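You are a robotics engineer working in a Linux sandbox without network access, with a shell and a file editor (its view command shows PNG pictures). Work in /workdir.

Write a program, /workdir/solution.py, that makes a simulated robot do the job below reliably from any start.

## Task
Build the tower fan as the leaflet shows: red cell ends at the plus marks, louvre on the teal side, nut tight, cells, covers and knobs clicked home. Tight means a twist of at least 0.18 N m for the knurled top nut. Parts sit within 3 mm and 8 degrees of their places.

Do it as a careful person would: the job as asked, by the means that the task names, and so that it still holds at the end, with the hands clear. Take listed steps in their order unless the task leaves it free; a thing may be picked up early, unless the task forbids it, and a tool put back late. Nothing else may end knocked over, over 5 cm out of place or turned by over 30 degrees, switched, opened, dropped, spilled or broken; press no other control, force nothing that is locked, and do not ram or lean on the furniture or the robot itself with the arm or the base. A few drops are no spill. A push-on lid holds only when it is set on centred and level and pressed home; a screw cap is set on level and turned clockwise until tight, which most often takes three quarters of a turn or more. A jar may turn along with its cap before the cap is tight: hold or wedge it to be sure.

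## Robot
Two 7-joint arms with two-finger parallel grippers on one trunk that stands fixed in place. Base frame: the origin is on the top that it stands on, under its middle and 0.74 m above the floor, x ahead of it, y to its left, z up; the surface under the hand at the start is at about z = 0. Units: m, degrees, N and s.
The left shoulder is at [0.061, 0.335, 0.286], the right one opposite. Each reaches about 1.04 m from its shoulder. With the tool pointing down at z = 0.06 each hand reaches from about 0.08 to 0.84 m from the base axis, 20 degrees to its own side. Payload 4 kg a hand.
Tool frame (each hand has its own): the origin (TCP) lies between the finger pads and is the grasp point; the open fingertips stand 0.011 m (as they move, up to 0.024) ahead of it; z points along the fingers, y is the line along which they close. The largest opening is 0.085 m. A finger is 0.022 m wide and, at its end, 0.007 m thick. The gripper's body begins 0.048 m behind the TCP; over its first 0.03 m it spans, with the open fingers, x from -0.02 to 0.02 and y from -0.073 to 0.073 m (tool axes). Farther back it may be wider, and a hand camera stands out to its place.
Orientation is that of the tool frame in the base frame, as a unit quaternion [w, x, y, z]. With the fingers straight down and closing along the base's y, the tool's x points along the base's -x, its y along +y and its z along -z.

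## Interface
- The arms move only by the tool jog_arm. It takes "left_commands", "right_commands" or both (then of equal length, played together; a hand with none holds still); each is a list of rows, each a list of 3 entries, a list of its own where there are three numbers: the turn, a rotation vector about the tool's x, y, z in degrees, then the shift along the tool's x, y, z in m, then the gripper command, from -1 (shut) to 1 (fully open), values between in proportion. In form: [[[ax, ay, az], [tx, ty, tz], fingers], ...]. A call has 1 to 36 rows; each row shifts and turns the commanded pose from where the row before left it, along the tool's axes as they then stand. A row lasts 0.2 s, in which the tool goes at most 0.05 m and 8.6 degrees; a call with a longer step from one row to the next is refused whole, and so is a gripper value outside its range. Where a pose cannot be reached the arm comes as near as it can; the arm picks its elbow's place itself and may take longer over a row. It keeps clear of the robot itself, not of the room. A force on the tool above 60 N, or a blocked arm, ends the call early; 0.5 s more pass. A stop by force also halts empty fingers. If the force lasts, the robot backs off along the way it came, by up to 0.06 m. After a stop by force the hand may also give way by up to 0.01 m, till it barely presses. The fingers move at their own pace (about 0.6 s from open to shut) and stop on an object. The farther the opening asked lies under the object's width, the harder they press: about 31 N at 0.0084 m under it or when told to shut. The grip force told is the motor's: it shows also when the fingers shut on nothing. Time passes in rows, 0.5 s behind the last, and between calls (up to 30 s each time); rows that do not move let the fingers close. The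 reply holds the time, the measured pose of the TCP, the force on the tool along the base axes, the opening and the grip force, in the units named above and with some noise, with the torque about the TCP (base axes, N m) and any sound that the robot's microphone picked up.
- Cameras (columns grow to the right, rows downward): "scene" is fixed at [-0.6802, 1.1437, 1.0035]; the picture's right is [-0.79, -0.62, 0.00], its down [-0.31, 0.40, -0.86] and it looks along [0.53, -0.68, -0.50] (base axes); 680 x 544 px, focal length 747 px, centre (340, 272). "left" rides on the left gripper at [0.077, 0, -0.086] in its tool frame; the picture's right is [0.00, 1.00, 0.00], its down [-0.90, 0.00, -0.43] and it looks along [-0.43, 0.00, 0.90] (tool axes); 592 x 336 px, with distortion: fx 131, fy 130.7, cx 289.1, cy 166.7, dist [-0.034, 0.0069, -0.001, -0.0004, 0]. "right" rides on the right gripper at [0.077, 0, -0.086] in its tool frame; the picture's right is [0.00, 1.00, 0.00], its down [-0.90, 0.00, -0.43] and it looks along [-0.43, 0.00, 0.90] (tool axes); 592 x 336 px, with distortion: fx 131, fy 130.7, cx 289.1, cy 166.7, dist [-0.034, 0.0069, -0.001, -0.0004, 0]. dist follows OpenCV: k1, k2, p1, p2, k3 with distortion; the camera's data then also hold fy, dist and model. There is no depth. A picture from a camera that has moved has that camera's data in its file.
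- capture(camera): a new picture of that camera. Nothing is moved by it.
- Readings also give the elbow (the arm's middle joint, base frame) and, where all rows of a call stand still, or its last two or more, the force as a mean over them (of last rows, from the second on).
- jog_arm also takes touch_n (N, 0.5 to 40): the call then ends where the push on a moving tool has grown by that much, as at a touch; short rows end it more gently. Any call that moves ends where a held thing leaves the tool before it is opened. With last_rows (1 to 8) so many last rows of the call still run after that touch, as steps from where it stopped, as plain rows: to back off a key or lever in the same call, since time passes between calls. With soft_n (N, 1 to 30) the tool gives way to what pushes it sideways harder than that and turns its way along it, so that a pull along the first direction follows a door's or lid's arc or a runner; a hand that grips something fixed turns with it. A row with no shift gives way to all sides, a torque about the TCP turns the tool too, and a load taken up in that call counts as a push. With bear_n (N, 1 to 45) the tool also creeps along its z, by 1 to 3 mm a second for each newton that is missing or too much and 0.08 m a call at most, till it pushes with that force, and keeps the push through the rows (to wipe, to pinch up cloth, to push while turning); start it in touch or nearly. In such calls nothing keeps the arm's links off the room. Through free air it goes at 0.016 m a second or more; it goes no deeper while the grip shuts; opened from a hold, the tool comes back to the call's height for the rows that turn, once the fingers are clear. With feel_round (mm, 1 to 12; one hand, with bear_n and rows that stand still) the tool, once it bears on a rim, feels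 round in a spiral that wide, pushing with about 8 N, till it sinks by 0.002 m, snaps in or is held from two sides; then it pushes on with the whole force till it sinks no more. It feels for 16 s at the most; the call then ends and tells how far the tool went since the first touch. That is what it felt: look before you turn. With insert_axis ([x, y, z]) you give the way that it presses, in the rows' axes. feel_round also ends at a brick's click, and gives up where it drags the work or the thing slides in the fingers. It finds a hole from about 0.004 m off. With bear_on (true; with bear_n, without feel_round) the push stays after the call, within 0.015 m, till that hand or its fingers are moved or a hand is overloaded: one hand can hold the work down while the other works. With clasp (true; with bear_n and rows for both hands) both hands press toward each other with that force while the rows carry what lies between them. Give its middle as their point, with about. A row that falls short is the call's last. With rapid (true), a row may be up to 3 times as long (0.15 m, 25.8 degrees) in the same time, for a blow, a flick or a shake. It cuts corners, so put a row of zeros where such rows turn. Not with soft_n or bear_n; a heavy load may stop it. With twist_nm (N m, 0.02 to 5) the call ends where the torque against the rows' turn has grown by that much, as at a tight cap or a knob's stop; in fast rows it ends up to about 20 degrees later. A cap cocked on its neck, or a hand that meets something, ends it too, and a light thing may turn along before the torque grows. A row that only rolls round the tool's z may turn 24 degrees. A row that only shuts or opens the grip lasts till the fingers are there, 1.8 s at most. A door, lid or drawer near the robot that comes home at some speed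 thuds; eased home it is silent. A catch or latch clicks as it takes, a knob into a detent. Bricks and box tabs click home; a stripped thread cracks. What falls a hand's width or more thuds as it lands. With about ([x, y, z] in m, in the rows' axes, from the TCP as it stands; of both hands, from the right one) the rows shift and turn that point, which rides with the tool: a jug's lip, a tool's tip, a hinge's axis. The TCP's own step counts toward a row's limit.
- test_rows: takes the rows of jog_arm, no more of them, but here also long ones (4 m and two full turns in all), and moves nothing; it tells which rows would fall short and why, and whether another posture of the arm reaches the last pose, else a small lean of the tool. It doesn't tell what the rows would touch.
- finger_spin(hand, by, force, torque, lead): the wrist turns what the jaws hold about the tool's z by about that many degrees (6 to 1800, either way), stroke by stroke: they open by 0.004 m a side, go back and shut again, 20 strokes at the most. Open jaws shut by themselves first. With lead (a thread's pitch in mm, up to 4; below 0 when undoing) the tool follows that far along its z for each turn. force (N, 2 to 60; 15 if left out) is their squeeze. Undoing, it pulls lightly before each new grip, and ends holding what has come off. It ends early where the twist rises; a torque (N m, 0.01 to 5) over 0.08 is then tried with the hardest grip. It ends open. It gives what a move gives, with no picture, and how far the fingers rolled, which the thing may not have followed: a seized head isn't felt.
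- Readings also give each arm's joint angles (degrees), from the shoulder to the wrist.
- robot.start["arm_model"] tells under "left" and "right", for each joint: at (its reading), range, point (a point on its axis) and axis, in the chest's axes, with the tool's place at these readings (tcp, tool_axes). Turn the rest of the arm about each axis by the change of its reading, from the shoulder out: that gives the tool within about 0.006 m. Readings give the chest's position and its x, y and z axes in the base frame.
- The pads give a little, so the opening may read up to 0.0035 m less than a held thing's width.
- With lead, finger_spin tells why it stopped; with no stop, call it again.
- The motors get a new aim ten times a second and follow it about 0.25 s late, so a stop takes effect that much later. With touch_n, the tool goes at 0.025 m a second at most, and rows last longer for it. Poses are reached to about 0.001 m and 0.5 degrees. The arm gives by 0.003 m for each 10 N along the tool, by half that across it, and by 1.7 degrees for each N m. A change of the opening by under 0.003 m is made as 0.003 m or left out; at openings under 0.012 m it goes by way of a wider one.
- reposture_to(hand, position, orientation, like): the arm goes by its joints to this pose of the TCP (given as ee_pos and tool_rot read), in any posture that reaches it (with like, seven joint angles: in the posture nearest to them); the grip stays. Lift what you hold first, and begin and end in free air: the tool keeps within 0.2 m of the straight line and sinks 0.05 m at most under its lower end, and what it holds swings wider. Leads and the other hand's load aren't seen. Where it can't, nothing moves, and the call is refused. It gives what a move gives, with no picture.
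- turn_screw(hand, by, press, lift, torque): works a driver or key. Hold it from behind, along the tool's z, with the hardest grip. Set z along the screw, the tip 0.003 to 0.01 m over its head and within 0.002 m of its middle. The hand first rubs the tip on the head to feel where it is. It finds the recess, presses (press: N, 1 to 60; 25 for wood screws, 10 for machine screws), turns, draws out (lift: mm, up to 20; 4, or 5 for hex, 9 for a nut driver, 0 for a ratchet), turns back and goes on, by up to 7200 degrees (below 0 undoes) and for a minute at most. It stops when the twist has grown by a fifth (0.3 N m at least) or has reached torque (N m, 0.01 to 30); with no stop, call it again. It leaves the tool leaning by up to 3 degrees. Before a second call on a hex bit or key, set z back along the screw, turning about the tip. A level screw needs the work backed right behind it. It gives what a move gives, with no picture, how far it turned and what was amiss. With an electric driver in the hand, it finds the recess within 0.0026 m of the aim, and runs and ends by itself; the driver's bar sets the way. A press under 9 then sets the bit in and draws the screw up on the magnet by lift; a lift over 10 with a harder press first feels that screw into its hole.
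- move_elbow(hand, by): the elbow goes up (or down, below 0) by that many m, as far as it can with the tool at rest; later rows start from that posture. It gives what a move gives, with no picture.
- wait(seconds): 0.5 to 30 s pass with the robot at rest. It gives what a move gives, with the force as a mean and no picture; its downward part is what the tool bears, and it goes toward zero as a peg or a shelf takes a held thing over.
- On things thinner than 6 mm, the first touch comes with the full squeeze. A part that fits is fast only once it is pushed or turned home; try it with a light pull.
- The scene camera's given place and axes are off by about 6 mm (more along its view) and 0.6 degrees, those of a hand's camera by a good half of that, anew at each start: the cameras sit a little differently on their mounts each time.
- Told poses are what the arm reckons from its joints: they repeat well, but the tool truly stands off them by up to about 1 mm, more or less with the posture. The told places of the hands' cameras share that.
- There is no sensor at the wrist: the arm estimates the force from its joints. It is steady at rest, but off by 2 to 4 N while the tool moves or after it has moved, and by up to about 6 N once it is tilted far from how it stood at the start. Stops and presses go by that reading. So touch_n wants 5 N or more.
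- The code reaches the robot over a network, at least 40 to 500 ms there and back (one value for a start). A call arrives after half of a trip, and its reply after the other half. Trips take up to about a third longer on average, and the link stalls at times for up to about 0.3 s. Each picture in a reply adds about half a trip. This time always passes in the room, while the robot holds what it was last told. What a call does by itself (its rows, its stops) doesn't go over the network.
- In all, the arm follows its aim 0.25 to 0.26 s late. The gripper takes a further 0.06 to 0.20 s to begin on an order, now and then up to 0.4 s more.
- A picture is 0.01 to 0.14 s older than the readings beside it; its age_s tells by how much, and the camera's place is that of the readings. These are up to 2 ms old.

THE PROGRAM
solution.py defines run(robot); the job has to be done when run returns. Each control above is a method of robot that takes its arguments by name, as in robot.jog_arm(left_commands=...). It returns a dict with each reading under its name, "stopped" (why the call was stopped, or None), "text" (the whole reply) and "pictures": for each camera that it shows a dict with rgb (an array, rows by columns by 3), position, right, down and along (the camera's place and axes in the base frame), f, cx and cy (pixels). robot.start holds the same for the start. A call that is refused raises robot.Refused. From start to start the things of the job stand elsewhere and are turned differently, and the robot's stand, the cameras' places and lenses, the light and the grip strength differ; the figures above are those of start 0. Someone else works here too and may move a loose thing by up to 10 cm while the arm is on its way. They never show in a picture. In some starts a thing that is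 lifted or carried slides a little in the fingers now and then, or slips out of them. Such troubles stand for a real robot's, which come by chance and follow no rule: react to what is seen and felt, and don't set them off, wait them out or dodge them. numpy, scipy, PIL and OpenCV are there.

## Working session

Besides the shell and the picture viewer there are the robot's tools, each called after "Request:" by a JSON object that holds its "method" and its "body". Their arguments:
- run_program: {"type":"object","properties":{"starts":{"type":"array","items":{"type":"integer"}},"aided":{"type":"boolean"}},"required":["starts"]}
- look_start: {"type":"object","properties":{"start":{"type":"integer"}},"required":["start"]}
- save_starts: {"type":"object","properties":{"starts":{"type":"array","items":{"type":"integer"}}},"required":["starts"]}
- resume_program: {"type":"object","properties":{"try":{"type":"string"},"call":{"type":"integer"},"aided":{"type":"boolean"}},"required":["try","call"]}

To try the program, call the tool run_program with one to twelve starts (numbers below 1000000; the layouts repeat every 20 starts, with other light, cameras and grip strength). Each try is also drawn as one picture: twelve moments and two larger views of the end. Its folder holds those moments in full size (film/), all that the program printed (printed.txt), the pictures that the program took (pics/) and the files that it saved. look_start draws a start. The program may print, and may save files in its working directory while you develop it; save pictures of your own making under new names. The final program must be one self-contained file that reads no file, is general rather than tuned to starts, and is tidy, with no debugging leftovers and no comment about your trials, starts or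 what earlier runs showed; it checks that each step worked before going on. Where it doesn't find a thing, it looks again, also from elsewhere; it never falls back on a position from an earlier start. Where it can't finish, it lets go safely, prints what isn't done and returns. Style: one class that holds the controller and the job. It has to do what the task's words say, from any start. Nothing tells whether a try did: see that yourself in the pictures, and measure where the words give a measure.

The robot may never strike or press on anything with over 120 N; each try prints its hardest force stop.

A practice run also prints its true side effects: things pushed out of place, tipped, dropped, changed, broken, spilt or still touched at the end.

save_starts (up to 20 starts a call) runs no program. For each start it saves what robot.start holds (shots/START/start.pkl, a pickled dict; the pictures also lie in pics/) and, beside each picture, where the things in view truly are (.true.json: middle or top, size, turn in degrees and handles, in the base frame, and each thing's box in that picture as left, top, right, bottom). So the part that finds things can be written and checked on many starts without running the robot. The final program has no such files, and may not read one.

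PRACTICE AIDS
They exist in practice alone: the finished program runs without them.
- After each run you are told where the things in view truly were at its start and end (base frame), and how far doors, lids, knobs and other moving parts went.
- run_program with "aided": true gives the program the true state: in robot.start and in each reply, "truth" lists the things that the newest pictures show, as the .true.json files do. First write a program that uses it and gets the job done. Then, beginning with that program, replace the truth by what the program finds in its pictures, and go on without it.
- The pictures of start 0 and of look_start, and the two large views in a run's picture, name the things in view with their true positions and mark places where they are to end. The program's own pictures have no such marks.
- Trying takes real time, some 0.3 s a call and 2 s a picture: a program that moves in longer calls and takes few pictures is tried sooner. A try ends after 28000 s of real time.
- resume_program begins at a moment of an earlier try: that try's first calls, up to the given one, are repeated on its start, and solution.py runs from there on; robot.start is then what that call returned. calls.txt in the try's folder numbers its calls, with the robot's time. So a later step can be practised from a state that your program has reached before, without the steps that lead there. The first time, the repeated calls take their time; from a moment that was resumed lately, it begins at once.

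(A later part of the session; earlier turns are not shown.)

```bash
cd /workdir && ls && wc -l src/*.py tails/*.py && cat build.sh dev.sh rep.sh seg.sh && cat src/a_geometry.py src/b_shapes.py src/c_parts.py
```

```text
__pycache__
build.sh
c1.py
c2.py
c3.py
c4.py
c5.py
cal15L.npy
d1.py
dev.py
dev.sh
e1.py
h1.py
hb.py
lay.py
lib0.py
mont.py
off.py
p1.py
p2.py
pics
rep.sh
runs
s1.py
s2.py
s3.py
s4.py
s5.py
s6.py
s7.py
s8.py
seg.sh
shots
solution.py
src
src_v1
start0
t1.py
t2.py
t3.py
t4.py
t5.py
t6.py
t7.py
t8.py
t9.py
tails
v
ver.py
  184 src/a_geometry.py
  129 src/b_shapes.py
  104 src/c_parts.py
  138 src/d_planning.py
  226 src/e_edges.py
  172 src/f_finding.py
  176 src/k_motion.py
  159 src/l_sight.py
   52 src/m_plan.py
  101 src/n_handling.py
  150 src/o_job.py
    4 src/z_run.py
   25 tails/common.py
    4 tails/full.py
   86 tails/log.py
    8 tails/n1.py
   86 tails/x1.py
   20 tails/x2.py
 1824 total
#!/bin/bash
cd /workdir; cat src/[a-y]_*.py ${1:-src/z_run.py} > solution.py; python -m py_compile solution.py
#!/bin/bash
cd /workdir; cat tails/log.py tails/${1:-full}.py > /tmp/t.py && ./build.sh /tmp/t.py
#!/bin/bash
# rep.sh RUN : setbacks per start
for d in runs/$1_start*; do echo "--- $d"; grep -E "^[a-zA-Z]|LOST|REFUSED|Error|force on the tool" $d/log.txt | grep -v "^==" | cut -c1-${2:-170}; done
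#!/bin/bash
# seg.sh RUN_START 'from' nlines
sed -n "/== $2/,\$p" runs/$1/log.txt | grep -v "  things" | sed 's/jog_arm//; s/tilt/t/g; s/the [a-z]* tool went since the first touch/went/; s/[{}]//g; s/ | nominal/ |nom/'"; s/'//g" | cut -c1-${4:-175} | head -${3:-30}
import itertools
import re
from collections import namedtuple
from contextlib import suppress
from types import SimpleNamespace

import cv2
import numpy as np
from scipy.ndimage import gaussian_filter1d, maximum_filter
from scipy.sparse.csgraph import dijkstra
from scipy.spatial.transform import Rotation

MM = 0.001
HANDS = ("left", "right")
EX, EY, EZ = np.eye(3)


# ---------------------------------------------------------------- poses

def spin(axis, degrees):
    """Rotation matrix about an axis."""
    return Rotation.from_rotvec(np.radians(degrees) * np.asarray(axis, float)).as_matrix()


def frame(position=(0, 0, 0), rotation=None):
    """4 x 4 pose."""
    pose = np.eye(4)
    pose[:3, 3] = position
    if rotation is not None:
        pose[:3, :3] = rotation
    return pose


def standing(x, y, z=0.0, yaw=0.0):
    """Pose of an upright thing."""
    return frame((x, y, z), spin(EZ, yaw))


def inverse(pose):
    return frame(-pose[:3, :3].T @ pose[:3, 3], pose[:3, :3].T)


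def apply(pose, points):
    return np.asarray(points, float) @ pose[:3, :3].T + pose[:3, 3]


def shifted(pose, offset):
    """The pose moved along the base frame's axes."""
    return frame(pose[:3, 3] + offset, pose[:3, :3])


def raised(pose, height):
    return shifted(pose, EZ * height)


def twisted(pose, twist):
    """The pose after a small shift and turn (6 numbers, m and rad) in its own axes."""
    return pose @ frame(twist[:3], Rotation.from_rotvec(twist[3:]).as_matrix())


def rotation_vector(rotation):
    return Rotation.from_matrix(rotation).as_rotvec()


def gap(a, b):
    """Distance (m) and angle (degrees) between two poses."""
    return (float(np.linalg.norm(a[:3, 3] - b[:3, 3])),
            float(np.degrees(np.linalg.norm(rotation_vector(a[:3, :3].T @ b[:3, :3])))))


def blend(a, b, share):
    turn = Rotation.from_rotvec(share * rotation_vector(a[:3, :3].T @ b[:3, :3])).as_matrix()
    return frame(a[:3, 3] + share * (b[:3, 3] - a[:3, 3]), a[:3, :3] @ turn)


def yaw_of(pose):
    return float(np.degrees(np.arctan2(pose[1, 0], pose[0, 0])))


def tilt_of(pose):
    return float(np.degrees(np.arccos(np.clip(pose[2, 2], -1, 1))))


def pointing_down(yaw, pitch=0.0, roll=0.0):
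    """Tool rotation with the camera's side toward `yaw`; a positive pitch lifts the camera's side."""
    return spin(EZ, yaw) @ np.diag([1.0, -1.0, -1.0]) @ spin(EX, roll) @ spin(EY, pitch)


def unit(vector):
    return vector / (np.linalg.norm(vector, axis=-1, keepdims=True) + 1e-12)


# ---------------------------------------------------------------- arm kinematics

Arm = namedtuple("Arm", "points axes tool_axes low high")


def turns(axes, angles):
    """Rotation matrices for a batch of angles (rad) about one axis, or about one axis each."""
    return Rotation.from_rotvec(np.asarray(axes) * angles[:, None]).as_matrix()


def arm_from_model(model, chest):
    """The told arm, turned back to where all joints read zero."""
    points = np.array(model["point"] + [model["tcp"]], float) + chest
    axes = unit(np.array(model["axis"], float))
    tool = np.array(model["tool_axes"], float).T
    for j, angle in enumerate(model["at"]):
        back = spin(axes[j], -angle)
        points[j + 1:] = (points[j + 1:] - points[j]) @ back.T + points[j]
        axes[j + 1:] = axes[j + 1:] @ back.T
        tool = back @ tool
    limits = np.radians(model["range"])
    return Arm(points, axes, Rotation.from_matrix(tool).as_matrix(), limits[:, 0], limits[:, 1])


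def forward(arm, joints):
    """Joint points (the TCP last), joint axes and tool rotation for a batch of postures."""
    count = len(joints)
    points, axes = np.empty((count, 8, 3)), np.empty((count, 7, 3))
    rotation = np.tile(np.eye(3), (count, 1, 1))
    points[:, 0] = arm.points[0]
    for j in range(7):
        axes[:, j] = rotation @ arm.axes[j]
        rotation = rotation @ turns(arm.axes[j], joints[:, j])
        points[:, j + 1] = points[:, j] + rotation @ (arm.points[j + 1] - arm.points[j])
    return points, axes, rotation @ arm.tool_axes


def tool_pose(arm, joints):
    points, _, rotation = forward(arm, joints[None])
    return frame(points[0, 7], rotation[0])


def follow(arm, joints, poses, rounds=5):
    """Postures next to `joints` that reach `poses`, and which of them truly do."""
    joints = joints.copy()
    for _ in range(rounds + 1):
        points, axes, rotation = forward(arm, joints)
        error = np.hstack([poses[:, :3, 3] - points[:, 7],
                           0.3 * rotation_vector(poses[:, :3, :3] @ rotation.transpose(0, 2, 1))])
        jacobian = np.concatenate([np.cross(axes, points[:, 7:] - points[:, :7]), 0.3 * axes], 2)
        normal = jacobian.transpose(0, 2, 1) @ jacobian + 1e-5 * np.eye(6)
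        step = (jacobian @ np.linalg.solve(normal, error[..., None]))[..., 0]
        joints += step * np.minimum(1, 0.4 / (np.abs(step).max(1, keepdims=True) + 1e-9))
    return joints, np.linalg.norm(error, axis=1) < 0.5 * MM


def postures(arm, poses, swivels):
    """Postures for each pose, by elbow swivel and wrist side: the poses' indices and the joints."""
    index, swivel, flip = (a.ravel() for a in np.meshgrid(
        np.arange(len(poses)), np.radians(swivels), (1, -1), indexing="ij"))
    goal = poses[index]
    upper, fore, hand = np.diff(arm.points[[1, 3, 5, 7], 2])
    reach = goal[:, :3, 3] - hand * goal[:, :3, 2] - (*arm.points[0, :2], arm.points[1, 2])
    length = np.linalg.norm(reach, axis=1).clip(0.2, upper + fore - 1e-4)[:, None]
    toward = unit(reach)
    up = unit(EZ - toward * toward[:, 2:])
    along = (upper ** 2 - fore ** 2 + length ** 2) / (2 * length)
    elbow = toward * along + np.sqrt(upper ** 2 - along ** 2) * (
        np.cos(swivel)[:, None] * up + np.sin(swivel)[:, None] * np.cross(toward, up))
    q = np.zeros((len(goal), 7))
    ahead = np.where((elbow[:, :2] * toward[:, :2]).sum(1) < -0.02, -1, 1)
    q[:, 0] = np.arctan2(ahead * elbow[:, 1], ahead * elbow[:, 0])
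    q[:, 1] = ahead * np.arccos(unit(elbow)[:, 2])
    rotation = turns(EZ, q[:, 0]) @ turns(EY, q[:, 1])
    lower = (unit(toward * length - elbow)[:, None] @ rotation)[:, 0]
    q[:, 2], q[:, 3] = np.arctan2(lower[:, 1], lower[:, 0]), np.arccos(lower[:, 2].clip(-1, 1))
    rotation = rotation @ turns(EZ, q[:, 2]) @ turns(EY, q[:, 3])
    wrist = rotation.transpose(0, 2, 1) @ goal[:, :3, :3] @ arm.tool_axes.T
    q[:, 4] = np.arctan2(flip * wrist[:, 1, 2], flip * wrist[:, 0, 2])
    q[:, 5] = flip * np.arccos(wrist[:, 2, 2].clip(-1, 1))
    q[:, 6] = np.arctan2(flip * wrist[:, 2, 1], -flip * wrist[:, 2, 0])
    q[:, ::2] *= np.sign(arm.axes[::2, 2])
    near = (limit_margin(arm, q) > -0.05) & (np.linalg.norm(reach, axis=1) < upper + fore)
    if not near.any():
        return index[near], q[near]
    q, reached = follow(arm, q[near], goal[near], 4)
    return index[near][reached], q[reached]


def limit_margin(arm, joints):
    return np.minimum(joints - arm.low, arm.high - joints).min(-1)



# ---------------------------------------------------------------- solids

Solid = namedtuple("Solid", "pose half radius")


def block(x, y, z, radius=0.0):
    """A box between the given limits (mm), its upright edges rounded by `radius`."""
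    limits = np.sort([x, y, z], axis=1) * MM
    return Solid(frame(limits.mean(1)), np.diff(limits, axis=1)[:, 0] / 2, radius * MM)


def slab(length, width, z, radius=0.0, x=0.0, y=0.0):
    return block((x - length / 2, x + length / 2), (y - width / 2, y + width / 2), z, radius)


def peg(diameter, z, x=0.0, y=0.0):
    return slab(diameter, diameter, z, diameter / 2, x, y)


def tube(a, b, radius):
    """A cylinder from one point to another (m)."""
    a, b = np.asarray(a, float), np.asarray(b, float)
    rotation = Rotation.align_vectors([unit(b - a)], [EZ])[0].as_matrix()
    return Solid(frame((a + b) / 2, rotation), np.array([radius, radius, np.linalg.norm(b - a) / 2]), radius)


def posed(pose, solids):
    return [solid._replace(pose=pose @ solid.pose) for solid in solids]


def distance(solid, points):
    """Signed distance of points from a solid."""
    local = np.abs((points - solid.pose[:3, 3]) @ solid.pose[:3, :3]) - solid.half
    x, y, z = local[..., 0] + solid.radius, local[..., 1] + solid.radius, local[..., 2]
    flat = np.hypot(x.clip(0), y.clip(0)) + np.maximum(x, y).clip(None, 0) - solid.radius
    return np.hypot(flat.clip(0), z.clip(0)) + np.maximum(flat, z).clip(None, 0)


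def clearance(solids, centres, radii, cap=0.03):
    """For each set of spheres (sets x spheres x 3), how far it keeps from the solids, up to `cap`."""
    result = np.full(len(centres), cap)
    if not len(centres):
        return result
    low, high = (centres - radii[:, None]).min(1), (centres + radii[:, None]).max(1)
    for solid in solids:
        middle, extent = solid.pose[:3, 3], np.abs(solid.pose[:3, :3]) @ solid.half + cap
        near = np.flatnonzero(((low < middle + extent) & (high > middle - extent)).all(1) & (result > 0))
        if len(near):
            result[near] = np.minimum(result[near], (distance(solid, centres[near]) - radii).min(1))
    return result


def beads_in(solids):
    """Spheres (x, y, z, radius) that roughly fill the solids."""
    beads = []
    for solid in solids:
        radius = max(solid.half.min(), 5 * MM)
        spans = [np.linspace(-h, h, int(np.ceil(1.4 * h / radius)) + 1) for h in (solid.half - 0.7 * radius).clip(0)]
        beads += [(*apply(solid.pose, point), radius) for point in itertools.product(*spans)]
    return np.array(beads)


# ---------------------------------------------------------------- the robot's body

WIDEST = 85 * MM
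MAST = [peg(112, (0, 100)), block((-115, 86), (-36, 36), (90, 135)), tube((0, 0, 0.12), (-0.15, 0, 0.75), 0.025),
        block((-300, 0), (-130, 130), (700, 950))]
TABLE = block((-2000, 2000), (-2000, 2000), (-200, 0))
UNSEEN_ROOM = [TABLE, block((380, 900), (-900, 900), (0, 185)), block((530, 900), (-900, 900), (0, 275))]


def fingertip(opening):
    """How far the fingertips stand ahead of the TCP."""
    return np.sqrt(0.0575 ** 2 - (opening / 2 - 0.0057) ** 2) - 0.033


def hand_beads(opening):
    """Spheres (x, y, z, radius in the tool's frame) that fill a hand, its camera and its wrist."""
    half, tip = opening / 2 / MM, fingertip(opening) / MM
    finger = [(x, half + 3.5, tip - 3.5, 3.5) for x in (-8, -2.7, 2.7, 8)]
    finger += [(x, half + 6.5, tip - back, 6.5) for x in (-5, 5) for back in (12, 22, 32)]
    joint, corner = (half + 8, tip - 45), (half + 26, tip - 52)
    finger += [(x, y, z, 8) for x in (-12, 0, 12) for y, z in np.linspace(joint, (13, -70), 3)]
    finger += [(x, y, z, 10) for x in (-5, 5) for y, z in np.linspace(corner, (55 + half / 5, -82), 3)]
    finger += [(x, y, -58, 10) for x in (-10, 0, 10) for y in (5, 15)]
    finger += [(0, 20, -86, 21), (0, 42, -90, 15), (-38, 14, -97, 20), (-38, 14, -112, 20),
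               (84, 10, -95, 18), (84, 10, -108, 18), (60, 25, -170, 28)]
    middle = [(0, 0, -back, radius) for back, radius in ((112, 41), (145, 44), (185, 46), (225, 46), (265, 46))]
    middle += [(56, 0, -124, 16), (76, 0, -124, 16), (62, 0, -170, 28)]
    return np.array(finger + [(x, -y, z, r) for x, y, z, r in finger] + middle) * MM


def placed_beads(poses, beads):
    return beads[:, :3] @ poses[:, :3, :3].transpose(0, 2, 1) + poses[:, None, :3, 3]


def tool_poses(points, rotation):
    poses = np.tile(np.eye(4), (len(points), 1, 1))
    poses[:, :3, :3], poses[:, :3, 3] = rotation, points[:, 7]
    return poses


def column(arm):
    return tube(arm.points[0] * (1, 1, 0), arm.points[0] * (1, 1, 0) + 0.3 * EZ, 0.056)


def arm_solids(arm, joints):
    """An arm as an obstacle."""
    points, _, rotation = forward(arm, joints[None])
    ends = [(points[0, a], points[0, b], unit(points[0, b] - points[0, a])) for a, b in ((1, 3), (3, 5), (5, 6))]
    hand = [block((-58, 102), (-50, 50), (-190, -76)), block((-22, 22), (-75, 75), (-95, 25))]
    return ([column(arm)] + [tube(a - 0.05 * way, b + 0.05 * way, 0.056) for a, b, way in ends]
            + posed(frame(points[0, 7], rotation[0]), hand))


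def arm_clearance(arm, joints, solids, beads):
    """For each posture, how far the arm and the `beads` that ride on its tool keep from solids and the arm itself."""
    points, _, rotation = forward(arm, joints)
    shoulder, elbow, wrist = points[:, 1:2], points[:, 3:4], points[:, 5:6]
    upper = shoulder + np.linspace(0.42, 1, 5)[:, None] * (elbow - shoulder)
    fore = elbow + np.linspace(0.2, 1, 5)[:, None] * (wrist - elbow)
    hand = placed_beads(tool_poses(points, rotation), beads)
    along = unit(elbow - shoulder)
    share = ((hand - shoulder) * along).sum(2, keepdims=True).clip(0, 0.42)
    own = (np.linalg.norm(hand - shoulder - share * along, axis=2) - beads[:, 3] - 0.056).min(1)
    links = clearance(solids, np.hstack([upper, fore]), np.full(10, 0.06))
    return np.minimum(np.minimum(own, links), clearance(solids, hand, beads[:, 3]))


# ---------------------------------------------------------------- the fan's parts
# The base's frame has its origin on the table, x toward the plus marks and the teal strip toward -y.
# Any other part's frame has its origin in the part's middle and z up as the part is built in.

Grip = namedtuple("Grip", "pose width cost")
Kind = namedtuple("Kind", "colour solids turns grips extras spots", defaults=[[], []])
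Step = namedtuple("Step", "name kind seat entry slack release push")


def grips(width, low, yaws, pitches, cost=0.0):
    """Grips across `width` (mm) whose pads reach down to `low` (mm over the part's middle)."""
    result = []
    for yaw, pitch in itertools.product(yaws, pitches):
        rotation, lean = pointing_down(yaw, pitch), np.sin(np.radians(pitch))
        tip = spin(EZ, yaw) @ np.array([10 * lean, 0, low + 11 * abs(lean)]) * MM
        pose = frame(tip - rotation[:, 2] * fingertip(width * MM), rotation)
        result.append(Grip(pose, width * MM, cost + (pitch / 60) ** 2))
    return result


def upright_turns(count):
    return [standing(0, 0, 0, yaw) for yaw in np.arange(count) * 360 / count]


ROUND, TWOFOLD, KEYED = upright_turns(24), upright_turns(2), upright_turns(1)
LENGTHWISE, CROSSWISE = (0, 180), (90, 270)
LEANS = (0, 12, -12, 24, -24, 36, -36, 48, -48, 60)
ROD_LEANS = (0, -35, -42, 55, 62)
PANEL = slab(55, 3, (-58.5, 58.5))
RACKED = [("side", standing(-75 * MM, 0, 65 * MM, 180)), ("side", standing(-25 * MM, 0, 65 * MM))] + [
    (kind, frame((56 * MM, y * MM, 64.5 * MM), spin(EX, -3))) for kind, y in (("louvre", -21), ("mesh", 27))]
KINDS = {
    "base": Kind("white", [slab(108, 132, (2, 13.7), 12), peg(5.9, (13.7, 151.4))], ROUND, grips(6, 122, (0,), (0, -45, 45)),
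                 [block((21.3 * s, 36.5 * s), (-30.3, 30.3), (13, 27)) for s in (-1, 1)]
                 + [block((-38, 38), (-68, -60), (0, 15))],
                 [("teal", slab(70, 5, (12, 14), y=-65))] + [("red", peg(8, (13, 14), 46, y)) for y in (-46, 46)]),
    "rack": Kind("dark", [slab(189, 75, (0, 6))], KEYED, [],
                 [slab(24, 44, (6, 24), x=x) for x in (-75, -25)] + [slab(44, 16, (6, 24), 0, 56, y) for y in (-24, 24)]),
    "cell": Kind("green", [tube((-0.0325, 0, 0), (0.0325, 0, 0), 0.0088)], KEYED, grips(18, -7, LENGTHWISE, LEANS + (30, -30)),
                 spots=[("red", slab(10, 16, (0, 6), x=27))]),
    "cover": Kind("cream", [slab(75, 29, (-11, 11))], TWOFOLD, grips(29, -6, LENGTHWISE, LEANS + (30, -30))),
    "motor": Kind("dark", [peg(40, (-9, 9))], ROUND, grips(40, -4, (0,), ROD_LEANS), spots=[("black", peg(7, (8, 9)))]),
    "drum": Kind("blue", [peg(39, (-16, 16))], ROUND, grips(39, -10, (0,), ROD_LEANS)),
    "side": Kind("white", [slab(10, 54, (-59, 59))], KEYED, grips(54, 30, LENGTHWISE, LEANS)),
    "louvre": Kind("teal", [PANEL], TWOFOLD, grips(55, 38, CROSSWISE, LEANS)),
    "mesh": Kind("pale", [PANEL], TWOFOLD, grips(55, 38, CROSSWISE, LEANS)),
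    "plate": Kind("white", [slab(75, 58, (-8.5, 2.2))], TWOFOLD, grips(58, -8, LENGTHWISE, LEANS),
                  [peg(4, (2.2, 11), x) for x in (-25, 25)] + [slab(60, 44, (-11, -8.5))]),
    "nut": Kind("pale", [peg(24.2, (-1.5, 10)), peg(15, (-10, -1.5))], ROUND, grips(25, 0, (0,), LEANS)),
    "knob": Kind("teal", [peg(15.3, (-7, 7))], ROUND, grips(16, -4, (0,), LEANS)),
}


def bulk(thing):
    """All that a thing takes up where it is."""
    return posed(thing.pose, KINDS[thing.kind].solids + KINDS[thing.kind].extras)


def carrying(name, riders):
    """The base or the rack as one shape with the parts (kind and seat) that it carries."""
    kind = KINDS[name]
    shapes = [(KINDS[rider].colour, posed(seat, KINDS[rider].solids)) for rider, seat in riders]
    return kind._replace(solids=kind.solids + [solid for _, solids in shapes for solid in solids],
                         spots=kind.spots or [(colour, solids[0]) for colour, solids in shapes])


def resting(kind, rotation=None):
    """The pose of a thing that rests on the table at the origin."""
    pose = frame(rotation=rotation)
    low = min(s.pose[2, 3] - np.abs(s.pose[2, :3]) @ s.half for s in posed(pose, kind.solids + kind.extras))
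    return raised(pose, -low)


def step(name, kind, place, entry, slack, yaw=0, release=0, push=0):
    """Lengths in mm. A part meets the tower `entry` over its place, and is inside its guides at `slack` over it."""
    return Step(name, kind, standing(*np.multiply(place, MM), yaw), entry * MM, slack * MM, release * MM, push)


CLICK, FIRM = 30, 15
STEPS = [
    step("first cell", "cell", (0, -46.2, 23), 14, 7.5, push=CLICK),
    step("second cell", "cell", (0, 46.2, 23), 14, 7.5, push=CLICK),
    step("first cover", "cover", (0, -46.2, 25), 19, 6, push=CLICK),
    step("second cover", "cover", (0, 46.2, 25), 19, 6, push=CLICK),
    step("ring motor", "motor", (0, 0, 23), 138, 18, release=10),
    step("first drum", "drum", (0, 0, 48), 120, 8),
    step("second drum", "drum", (0, 0, 80), 88, 8),
    step("third drum", "drum", (0, 0, 112), 56, 8),
    step("first side", "side", (28.8, 0, 73), 13, 5, push=FIRM),
    step("second side", "side", (-28.8, 0, 73), 13, 5, yaw=180, push=FIRM),
    step("louvre", "louvre", (0, -22.2, 72.5), 118, 40, release=24),
    step("mesh", "mesh", (0, 22.2, 72.5), 118, 40, release=24),
    step("top plate", "plate", (0, 0, 137), 24, 3, push=FIRM),
    step("nut", "nut", (0, 0, 149.5), 13, 9.5, release=5),
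    step("first knob", "knob", (25, 0, 146.5), 9, 4.5, push=CLICK),
    step("second knob", "knob", (-25, 0, 146.5), 9, 4.5, push=CLICK),
]


def grips_for(step):
    """The grips in which a part can be built in: the nut has to be held along its axis."""
    return [grip for grip in KINDS[step.kind].grips if step.kind != "nut" or grip.pose[2, 2] < -0.999]
```

```bash
cd /workdir && cat src/d_planning.py src/e_edges.py
```

```text
# ---------------------------------------------------------------- planning

Way = namedtuple("Way", "poses joints cost")
Plan = namedtuple("Plan", "hand part grip way cost")
JOINT_WEIGHTS = np.array([1.0, 1.0, 0.8, 0.8, 0.5, 0.5, 0.25])
SWIVELS = (0, -25, 25, -55, 55)
TIGHTEST = 1.0 * MM
HOVER = 0.045
CARRY_HEIGHT = 0.185


def loosened(width):
    """The opening that lets go of a part."""
    return max(width + 6 * MM, 13 * MM)


def gaping(width):
    """The opening with which a part is approached."""
    return min(width + 16 * MM, WIDEST)


def crowding(room):
    return 2 * (1 - room / 0.012).clip(0) ** 2


def best_way(arm, paths, beads, solids, near, bias=0.0):
    """The cheapest of some paths of tool poses (paths x poses x 4 x 4) with the posture at its start, or None."""
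    count, length = paths.shape[:2]
    room = clearance(solids, placed_beads(paths.reshape(-1, 4, 4), beads), beads[:, 3]).reshape(count, length).min(1)
    open_paths = np.flatnonzero(room > TIGHTEST)
    if not len(open_paths):
        return None
    index, joints = postures(arm, paths[open_paths, -1], SWIVELS)
    index = open_paths[index]
    cost = (crowding(room) + bias)[index]
    margin, wrist = np.full(len(index), np.inf), np.full(len(index), np.inf)
    for k in reversed(range(length)):
        if not len(index):
            return None
        joints, reached = follow(arm, joints, paths[index, k], 3)
        margin = np.minimum(margin, limit_margin(arm, joints))
        wrist = np.minimum(wrist, np.minimum(np.abs(joints[:, 5]), joints[:, 3] - 0.2))
        keep = reached & (margin > np.radians(2)) & (wrist > np.radians(6))
        if k in (0, length - 1):
            free = arm_clearance(arm, joints[keep], solids, beads[-1:])
            cost[keep] += np.where(free > 4 * MM, 0.5 * crowding(free / 2.5), np.inf)
            keep &= np.isfinite(cost)
        index, joints, cost, margin, wrist = (a[keep] for a in (index, joints, cost, margin, wrist))
    if not len(index):
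        return None
    cost += (1 - margin / np.radians(15)).clip(0) ** 2 + (1 - wrist / np.radians(25)).clip(0) ** 2
    cost += 0.12 * np.linalg.norm((joints - near) * JOINT_WEIGHTS, axis=1) + 0.3 * np.abs(joints[:, 2])
    best = np.argmin(cost)
    return Way(paths[index[best]], joints[best], float(cost[best]))


def line(*corners, spacing=0.02):
    """Poses along straight lines through the corners."""
    poses = [corners[0]]
    for a, b in zip(corners, corners[1:]):
        count = max(1, int(np.ceil(gap(a, b)[0] / spacing - 1e-6)))
        poses += [blend(a, b, (k + 1) / count) for k in range(count)]
    return np.array(poses)


def sweep_is_free(arm, a, b, solids, beads, needed):
    """Whether the arm can swing straight from one posture to another."""
    joints = np.linspace(a, b, int(np.linalg.norm((b - a) * JOINT_WEIGHTS) / 0.03) + 3)
    tool = forward(arm, joints)[0][:, 7]
    along = unit(tool[-1] - tool[0])
    share = ((tool - tool[0]) @ along).clip(0, np.linalg.norm(tool[-1] - tool[0]))
    if np.linalg.norm(tool - tool[0] - np.outer(share, along), axis=1).max() > 0.15:
        return False
    if tool[:, 2].min() < min(tool[0, 2], tool[-1, 2]) - 0.035:
        return False
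    return all(arm_clearance(arm, part, solids, beads).min() > needed for part in (joints[1::4], joints[1:-1]))


def tool_track(arm, a, b):
    """The tool's poses, a row apart, in a straight swing from one posture to another."""
    fine = tool_poses(*forward(arm, np.linspace(a, b, 200))[::2])
    shift = np.linalg.norm(np.diff(fine[:, :3, 3], axis=0), axis=1)
    turn = np.linalg.norm(rotation_vector(fine[:-1, :3, :3].transpose(0, 2, 1) @ fine[1:, :3, :3]), axis=1)
    rows = np.r_[0, np.cumsum(np.maximum(shift / 0.04, np.degrees(turn) / 7))]
    return fine[np.searchsorted(rows, np.linspace(0, rows[-1], int(rows[-1]) + 2)[1:]).clip(0, 199)]


def can_trace(arm, joints, track, end, solids):
    """Whether the arm, moving its joints as little as it can, follows a track freely and ends near `end`."""
    trace = [joints]
    for pose in track:
        posture, reached = follow(arm, trace[-1][None], pose[None], 3)
        if not reached[0] or np.abs(posture[0] - trace[-1]).max() > 0.3:
            return False
        trace.append(posture[0])
    trace = np.array(trace)
    return (np.abs(trace[-1] - end).max() < np.radians(35) and limit_margin(arm, trace).min() > np.radians(4)
            and arm_clearance(arm, trace, solids, hand_beads(0)[-1:]).min() > 0.01)


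def find_route(arm, start, goal, solids, beads, rng, direct):
    """Postures that lead from `start` to `goal` in free straight swings (in one only if `direct`), or None."""
    ends = np.array([start, goal])
    room = np.minimum(arm_clearance(arm, ends, solids, beads), 0.022) - 2 * MM
    if direct and sweep_is_free(arm, start, goal, solids, beads, room.min()):
        return [goal]
    for spread in (0.06, 0.12, 0.2):
        seeds = start + rng.uniform(-0.15, 1.15, (120, 1)).clip(0, 1) * (goal - start)
        seeds += rng.normal(0, 2 * spread, seeds.shape)
        points, _, rotation = forward(arm, seeds)
        poses = tool_poses(points, rotation)
        poses[:, :2, 3] = (poses[:, :2, 3] + rng.normal(0, spread / 2, (120, 2))).clip((-0.2, -0.7), (0.45, 0.7))
        poses[:, 2, 3] = rng.uniform(0.16, 0.26 + spread, 120)
        nodes = follow(arm, seeds, poses, 4)[0]
        nodes = nodes[limit_margin(arm, nodes) > np.radians(5)]
        nodes = np.vstack([ends, nodes[arm_clearance(arm, nodes, solids, beads) > 0.025]])
        needed = np.r_[room, np.full(len(nodes) - 2, 0.02)]
        length = np.linalg.norm((nodes[:, None] - nodes) * JOINT_WEIGHTS, axis=2) + 0.5
        length[0, 1] = length[1, 0] = np.inf
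        checked = set()
        for _ in range(150):
            before = dijkstra(length, indices=1, return_predecessors=True)[1]
            if before[0] < 0:
                break
            path = [0]
            while path[-1] != 1:
                path.append(before[path[-1]])
            for i, j in zip(path, path[1:]):
                if (i, j) not in checked and not sweep_is_free(
                        arm, nodes[i], nodes[j], solids, beads, min(needed[i], needed[j])):
                    length[i, j] = length[j, i] = np.inf
                    break
                checked.add((i, j))
            else:
                return list(nodes[path[1:]])
    return None


# ---------------------------------------------------------------- fitting shapes to pictures

View = namedtuple("View", "hand image told pose lens solids beads clear tint")
Edges = namedtuple("Edges", "points pull rim offsets strength peaks")
Fit = namedtuple("Fit", "pose support count")
CAMERA = frame((0.077, 0, -0.086), spin(EY, -25.48) @ spin(EZ, 90))
DRAWS = np.random.default_rng(1).normal(size=(1500, 6)).clip(-2.2, 2.2) * np.linspace(0, 1, 1500)[:, None] ** 0.2


def project(view, points):
    """Where points show in a picture; those behind the camera land outside it."""
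    local = (points - view.pose[:3, 3]) @ view.pose[:3, :3]
    x, y = ((local[..., k] / local[..., 2].clip(1e-3)).clip(-3, 3) for k in (0, 1))
    fx, fy, cx, cy, k1, k2, p1, p2, k3 = view.lens
    r = x * x + y * y
    scale = 1 + r * (k1 + r * (k2 + r * k3))
    pixels = np.stack([fx * (x * scale + 2 * p1 * x * y + p2 * (r + 2 * x * x)) + cx,
                       fy * (y * scale + p1 * (r + 2 * y * y) + 2 * p2 * x * y) + cy], -1)
    return np.where(local[..., 2:] > 0.01, pixels, -99.0)


def back_project(view, pixels, height=0.0):
    """The points at a height that pixels show; far away for those that look upward."""
    fx, fy, cx, cy, *distortion = view.lens
    flat = cv2.undistortPoints(pixels.reshape(-1, 1, 2).astype(float),
                               np.array([[fx, 0, cx], [0, fy, cy], [0, 0, 1]]), np.array(distortion))[:, 0]
    rays = np.column_stack([flat, np.ones(len(flat))]) @ view.pose[:3, :3].T
    return view.pose[:3, 3] + rays * (height - view.pose[2, 3]) / rays[:, 2:].clip(None, -1e-3)


def in_picture(view, pixels, border=3):
    return ((pixels > border) & (pixels < np.array(view.image.shape[1::-1]) - 1 - border)).all(-1)


def sample(image, pixels):
    flat = pixels.reshape(-1, 2).astype(np.float32)
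    grid = np.resize(flat, (len(flat) // 1000 + 1, 1000, 2))
    values = cv2.remap(image, grid, None, cv2.INTER_LINEAR, borderMode=cv2.BORDER_REPLICATE)
    return values.reshape(-1, *image.shape[2:])[:len(flat)].reshape(pixels.shape[:-1] + image.shape[2:])


def hidden(points, eye, solids, beads=None):
    """Which points the solids and spheres hide from an eye."""
    result = np.zeros(len(points), bool)
    if not len(points):
        return result
    rays = eye - points
    middle = points.mean(0)
    spread, sight = np.linalg.norm(points - middle, axis=1).max(), eye - middle
    for solid in solids:
        offset = solid.pose[:3, 3] - middle
        beside = offset - sight * np.clip(offset @ sight / (sight @ sight), 0, 1)
        if np.linalg.norm(beside) > spread + np.linalg.norm(solid.half):
            continue
        start, way = (points - solid.pose[:3, 3]) @ solid.pose[:3, :3], rays @ solid.pose[:3, :3] + 1e-12
        half = solid.half - 0.4 * MM
        if solid.radius < solid.half[0] - 1e-9:
            half = half - np.array([0.3, 0.3, 0]) * solid.radius
        ends = np.sort([(-half - start) / way, (half - start) / way], axis=0)
        enter, leave = ends[0].max(1).clip(0), ends[1].min(1).clip(None, 1)
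        crossed = enter < leave
        if solid.radius >= solid.half[0] - 1e-9:
            nearest = (-(start * way)[:, :2].sum(1) / (way * way)[:, :2].sum(1)).clip(enter, leave)
            crossed &= np.linalg.norm((start + nearest[:, None] * way)[:, :2], axis=1) < half[0]
        result |= crossed
    if beads is not None:
        toward = unit(-rays)
        along = (toward @ (beads[:, :3] - eye).T).clip(0, np.linalg.norm(rays, axis=1)[:, None])
        squared = ((beads[:, :3] - eye) ** 2).sum(1) - 2 * along * (toward @ (beads[:, :3] - eye).T) + along ** 2
        result |= (squared < beads[:, 3] ** 2).any(1)
    return result


def perimeter(solid, spacing):
    """Points round a solid's cross-section, and their outward normals."""
    corners = (solid.half[:2] - solid.radius) * np.array([[1, 1], [-1, 1], [-1, -1], [1, -1]])
    points, normals = [], []
    for k, corner in enumerate(corners):
        count = max(3, int(np.ceil(1.57 * solid.radius / spacing))) if solid.radius else 0
        angles = (k + (np.arange(count) + 0.5) / max(count, 1)) * np.pi / 2
        arc = np.column_stack([np.cos(angles), np.sin(angles)])
        side = corners[(k + 1) % 4] - corner
        count = int(np.ceil(np.linalg.norm(side) / spacing - 1e-6))
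        normal = np.array([-np.sin(k * np.pi / 2), np.cos(k * np.pi / 2)])
        points += [corner + solid.radius * arc,
                   corner + solid.radius * normal + np.outer((np.arange(count) + 0.5) / max(count, 1), side)]
        normals += [arc, np.tile(normal, (count, 1))]
    return np.vstack(points), np.vstack(normals)


def outline(solid, eye, spacing):
    """Points on the edges of a solid that face an eye, their tangents, and which of them are on its silhouette."""
    eye = apply(inverse(solid.pose), eye)
    ring, normals = perimeter(solid, spacing)
    facing = ((eye[:2] - ring) * normals).sum(1) > 0
    rows = []
    for sign in (1, -1):
        lid = sign * eye[2] > solid.half[2]
        height = np.full(len(ring), sign * solid.half[2])
        rows.append(np.column_stack([ring, height, -normals[:, 1], normals[:, 0], 0 * height, facing != lid])
                    [facing | lid])
    count = int(np.ceil(2 * solid.half[2] / spacing))
    heights = ((np.arange(count) + 0.5) / count * 2 - 1) * solid.half[2]
    turning = facing != np.roll(facing, -1)
    sharp = facing & ((normals * np.roll(normals, -1, 0)).sum(1) < 0.5)
    for k in np.flatnonzero(turning | sharp):
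        between = normals[k] + normals[(k + 1) % len(ring)]
        centre = np.sign(between) * (solid.half[:2] - solid.radius)
        away = eye[:2] - centre
        share = min(solid.radius / np.linalg.norm(away), 1)
        across = np.array([-away[1], away[0]]) * np.sqrt(1 - share ** 2)
        x, y = centre + solid.radius * unit(share * away + across * np.sign(across @ between))
        rows.append(np.array([(x, y, z, 0, 0, 1, turning[k]) for z in heights]))
    rows = np.vstack(rows)
    return apply(solid.pose, rows[:, :3]), rows[:, 3:6] @ solid.pose[:3, :3].T, rows[:, 6] > 0


def visible_outline(view, solids, others, spacing=2.0):
    """The edge points of solids that a view can show, about `spacing` pixels apart."""
    eye = view.pose[:3, 3]
    spacing *= np.linalg.norm(solids[0].pose[:3, 3] - eye) / view.lens[0]
    points, tangents, rim = map(np.concatenate, zip(*(outline(solid, eye, spacing) for solid in solids)))
    keep = in_picture(view, project(view, points))
    keep[keep] = ~hidden(points[keep], eye, solids + others + view.solids, view.beads)
    return points[keep], tangents[keep], rim[keep]


def measure(view, solids, others, reach):
    """The picture's contrast across each visible edge point of the solids, up to `reach` pixels from it."""
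    points, tangents, rim = visible_outline(view, solids, others)
    pixels = project(view, points)
    slopes = np.stack([project(view, points + 1e-4 * axis) - pixels for axis in np.eye(3)], -1) / 1e-4
    along = unit((slopes @ tangents[..., None])[..., 0])
    across = along[:, ::-1] * (1, -1)
    offsets = np.arange(-np.ceil(reach) - 1, np.ceil(reach) + 1.1, 0.5)
    lines = pixels[:, None] + offsets[:, None] * across[:, None]
    profile = sum(sample(view.image, lines + shift * along[:, None]) for shift in (-0.8, 0, 0.8)) / 3
    slope = gaussian_filter1d(profile, 1.0, axis=1, order=1, mode="nearest") * 2
    grey = slope.mean(2, keepdims=True)
    slope = np.sqrt(grey[..., 0] ** 2 + 2 * ((slope - grey) ** 2).mean(2))
    before, after = np.roll(slope, 1, 1), np.roll(slope, -1, 1)
    is_peak = (slope > before) & (slope >= after) & (np.abs(offsets) < offsets[-1] - 0.7)
    peaks = np.where(is_peak, offsets + 0.25 * (after - before) / (2 * slope - before - after + 1e-6), 99.0)
    return Edges(points, (across[:, None] @ slopes)[:, 0], rim, offsets, slope ** 2 / (slope ** 2 + 7.0 ** 2), peaks)


def leverage(edges, pivot):
    """By how many pixels each edge point moves across its edge for a twist in the pivot's axes."""
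    turn = np.cross(edges.points - pivot[:3, 3], edges.pull)
    return np.hstack([edges.pull @ pivot[:3, :3], turn @ pivot[:3, :3]])


def nearest_peaks(edges, expected, window):
    """For each edge point the likeliest contrast peak near its expected offset, and how much that counts."""
    weights = edges.strength * np.exp(-0.5 * ((edges.peaks - expected[:, None]) / window) ** 2)
    best = (np.arange(len(weights)), weights.argmax(1))
    return edges.peaks[best], weights[best] * np.where(edges.rim, 1.0, 0.5)


def merits(edges, offsets):
    """How well each set of offsets (sets x points) lies on contrast peaks."""
    closeness = np.exp(-0.5 * ((edges.peaks[:, None] - edges.offsets[:, None]) / 0.8) ** 2)
    table = (edges.strength[:, None] * closeness).max(2) * np.where(edges.rim, 1.0, 0.5)[:, None]
    index = np.rint(2 * (offsets - edges.offsets[0])).astype(int).clip(0, len(edges.offsets) - 1)
    return table[np.arange(len(table)), index].sum(1)


def settle(edge_sets, levers, start, sigma, prior):
    """The parameters, from `start` on, that bring the edge points onto peaks; `prior` and `sigma` hold them."""
    values = start
    for window in (1.3, 1.0, 0.7, 0.6):
        normal, right = np.eye(len(sigma)), prior / sigma
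        for edges, lever in zip(edge_sets, levers):
            peaks, weights = nearest_peaks(edges, lever @ values, window)
            weighted = (lever * sigma).T * weights / 0.6 ** 2
            normal, right = normal + weighted @ (lever * sigma), right + weighted @ peaks
        values = np.linalg.solve(normal, right) * sigma
    return values


def fit_shape(views, solids, pose, spread, others=(), pivot=None, rounds=2):
    """Fits solids at about `pose` to the pictures' edges.

    `spread` is how far it may be off along and about the pivot's axes (mm and degrees).
    """
    sigma = np.r_[np.multiply(spread[:3], MM), np.radians(spread[3:])] + 1e-7
    pivot = frame(pose[:3, 3]) if pivot is None else pivot
    in_pivot, total = inverse(pivot) @ pose, np.zeros(6)
    size = max(np.linalg.norm(apply(in_pivot, s.pose[:3, 3])) + np.linalg.norm(s.half) for s in solids)
    slack = 2 * max(sigma[:3].max(), size * sigma[3:].max())
    for attempt in range(rounds):
        reaches = [2 if attempt else min(2 + slack * v.lens[0] / gap(v.pose, pose)[0], 14) for v in views]
        edge_sets = [measure(view, posed(pose, solids), list(others), reach) for view, reach in zip(views, reaches)]
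        levers = [leverage(edges, twisted(pivot, total)) for edges in edge_sets]
        twist = np.zeros(6)
        if not attempt:
            merit = sum(merits(edges, (DRAWS * sigma) @ lever.T) for edges, lever in zip(edge_sets, levers))
            twist = DRAWS[np.argmax(merit - 0.4 * ((DRAWS * (sigma > 1e-6)) ** 2).sum(1))] * sigma
        twist = settle(edge_sets, levers, twist, sigma, -total)
        total = total + twist
        pose = twisted(pivot, total) @ in_pivot
    found = np.concatenate([nearest_peaks(e, lever @ twist, 0.7)[1][e.rim] for e, lever in zip(edge_sets, levers)])
    return Fit(pose, float(found.sum() / (len(found) + 3)), len(found))


def fit_mount(views, solids, pose, others=()):
    """A hand camera's offset on its mount and the pose of an upright thing, from several views of that thing."""
    sigma = np.r_[3 * MM, 3 * MM, 6 * MM, np.radians([0.35] * 3), np.full(2, 10 * MM), np.radians(3)]
    total = np.zeros(9)
    for attempt in range(5):
        views = [view._replace(pose=twisted(view.told, total[:6])) for view in views]
        edge_sets = [measure(view, posed(pose, solids), list(others), 2 if attempt else 9) for view in views]
        levers = [np.hstack([-leverage(edges, view.pose), leverage(edges, frame(pose[:3, 3]))[:, [0, 1, 5]]])
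                  for edges, view in zip(edge_sets, views)]
        change = np.zeros(9)
        if not attempt:
            draws = np.random.default_rng(2).normal(size=(6000, 9)) * sigma * np.r_[[0.7] * 6, [0.3] * 3]
            change = draws[np.argmax(sum(merits(e, draws @ lever.T) for e, lever in zip(edge_sets, levers)))]
        change = settle(edge_sets, levers, change, sigma, -total)
        total += change
        pose = shifted(frame(pose[:3, 3], spin(EZ, np.degrees(change[8])) @ pose[:3, :3]), np.r_[change[6:8], 0])
    support = [nearest_peaks(e, lever @ change, 0.7)[1][e.rim].sum() / (e.rim.sum() + 1)
               for e, lever in zip(edge_sets, levers)]
    return total[:6], pose, sorted(support)[1]
```

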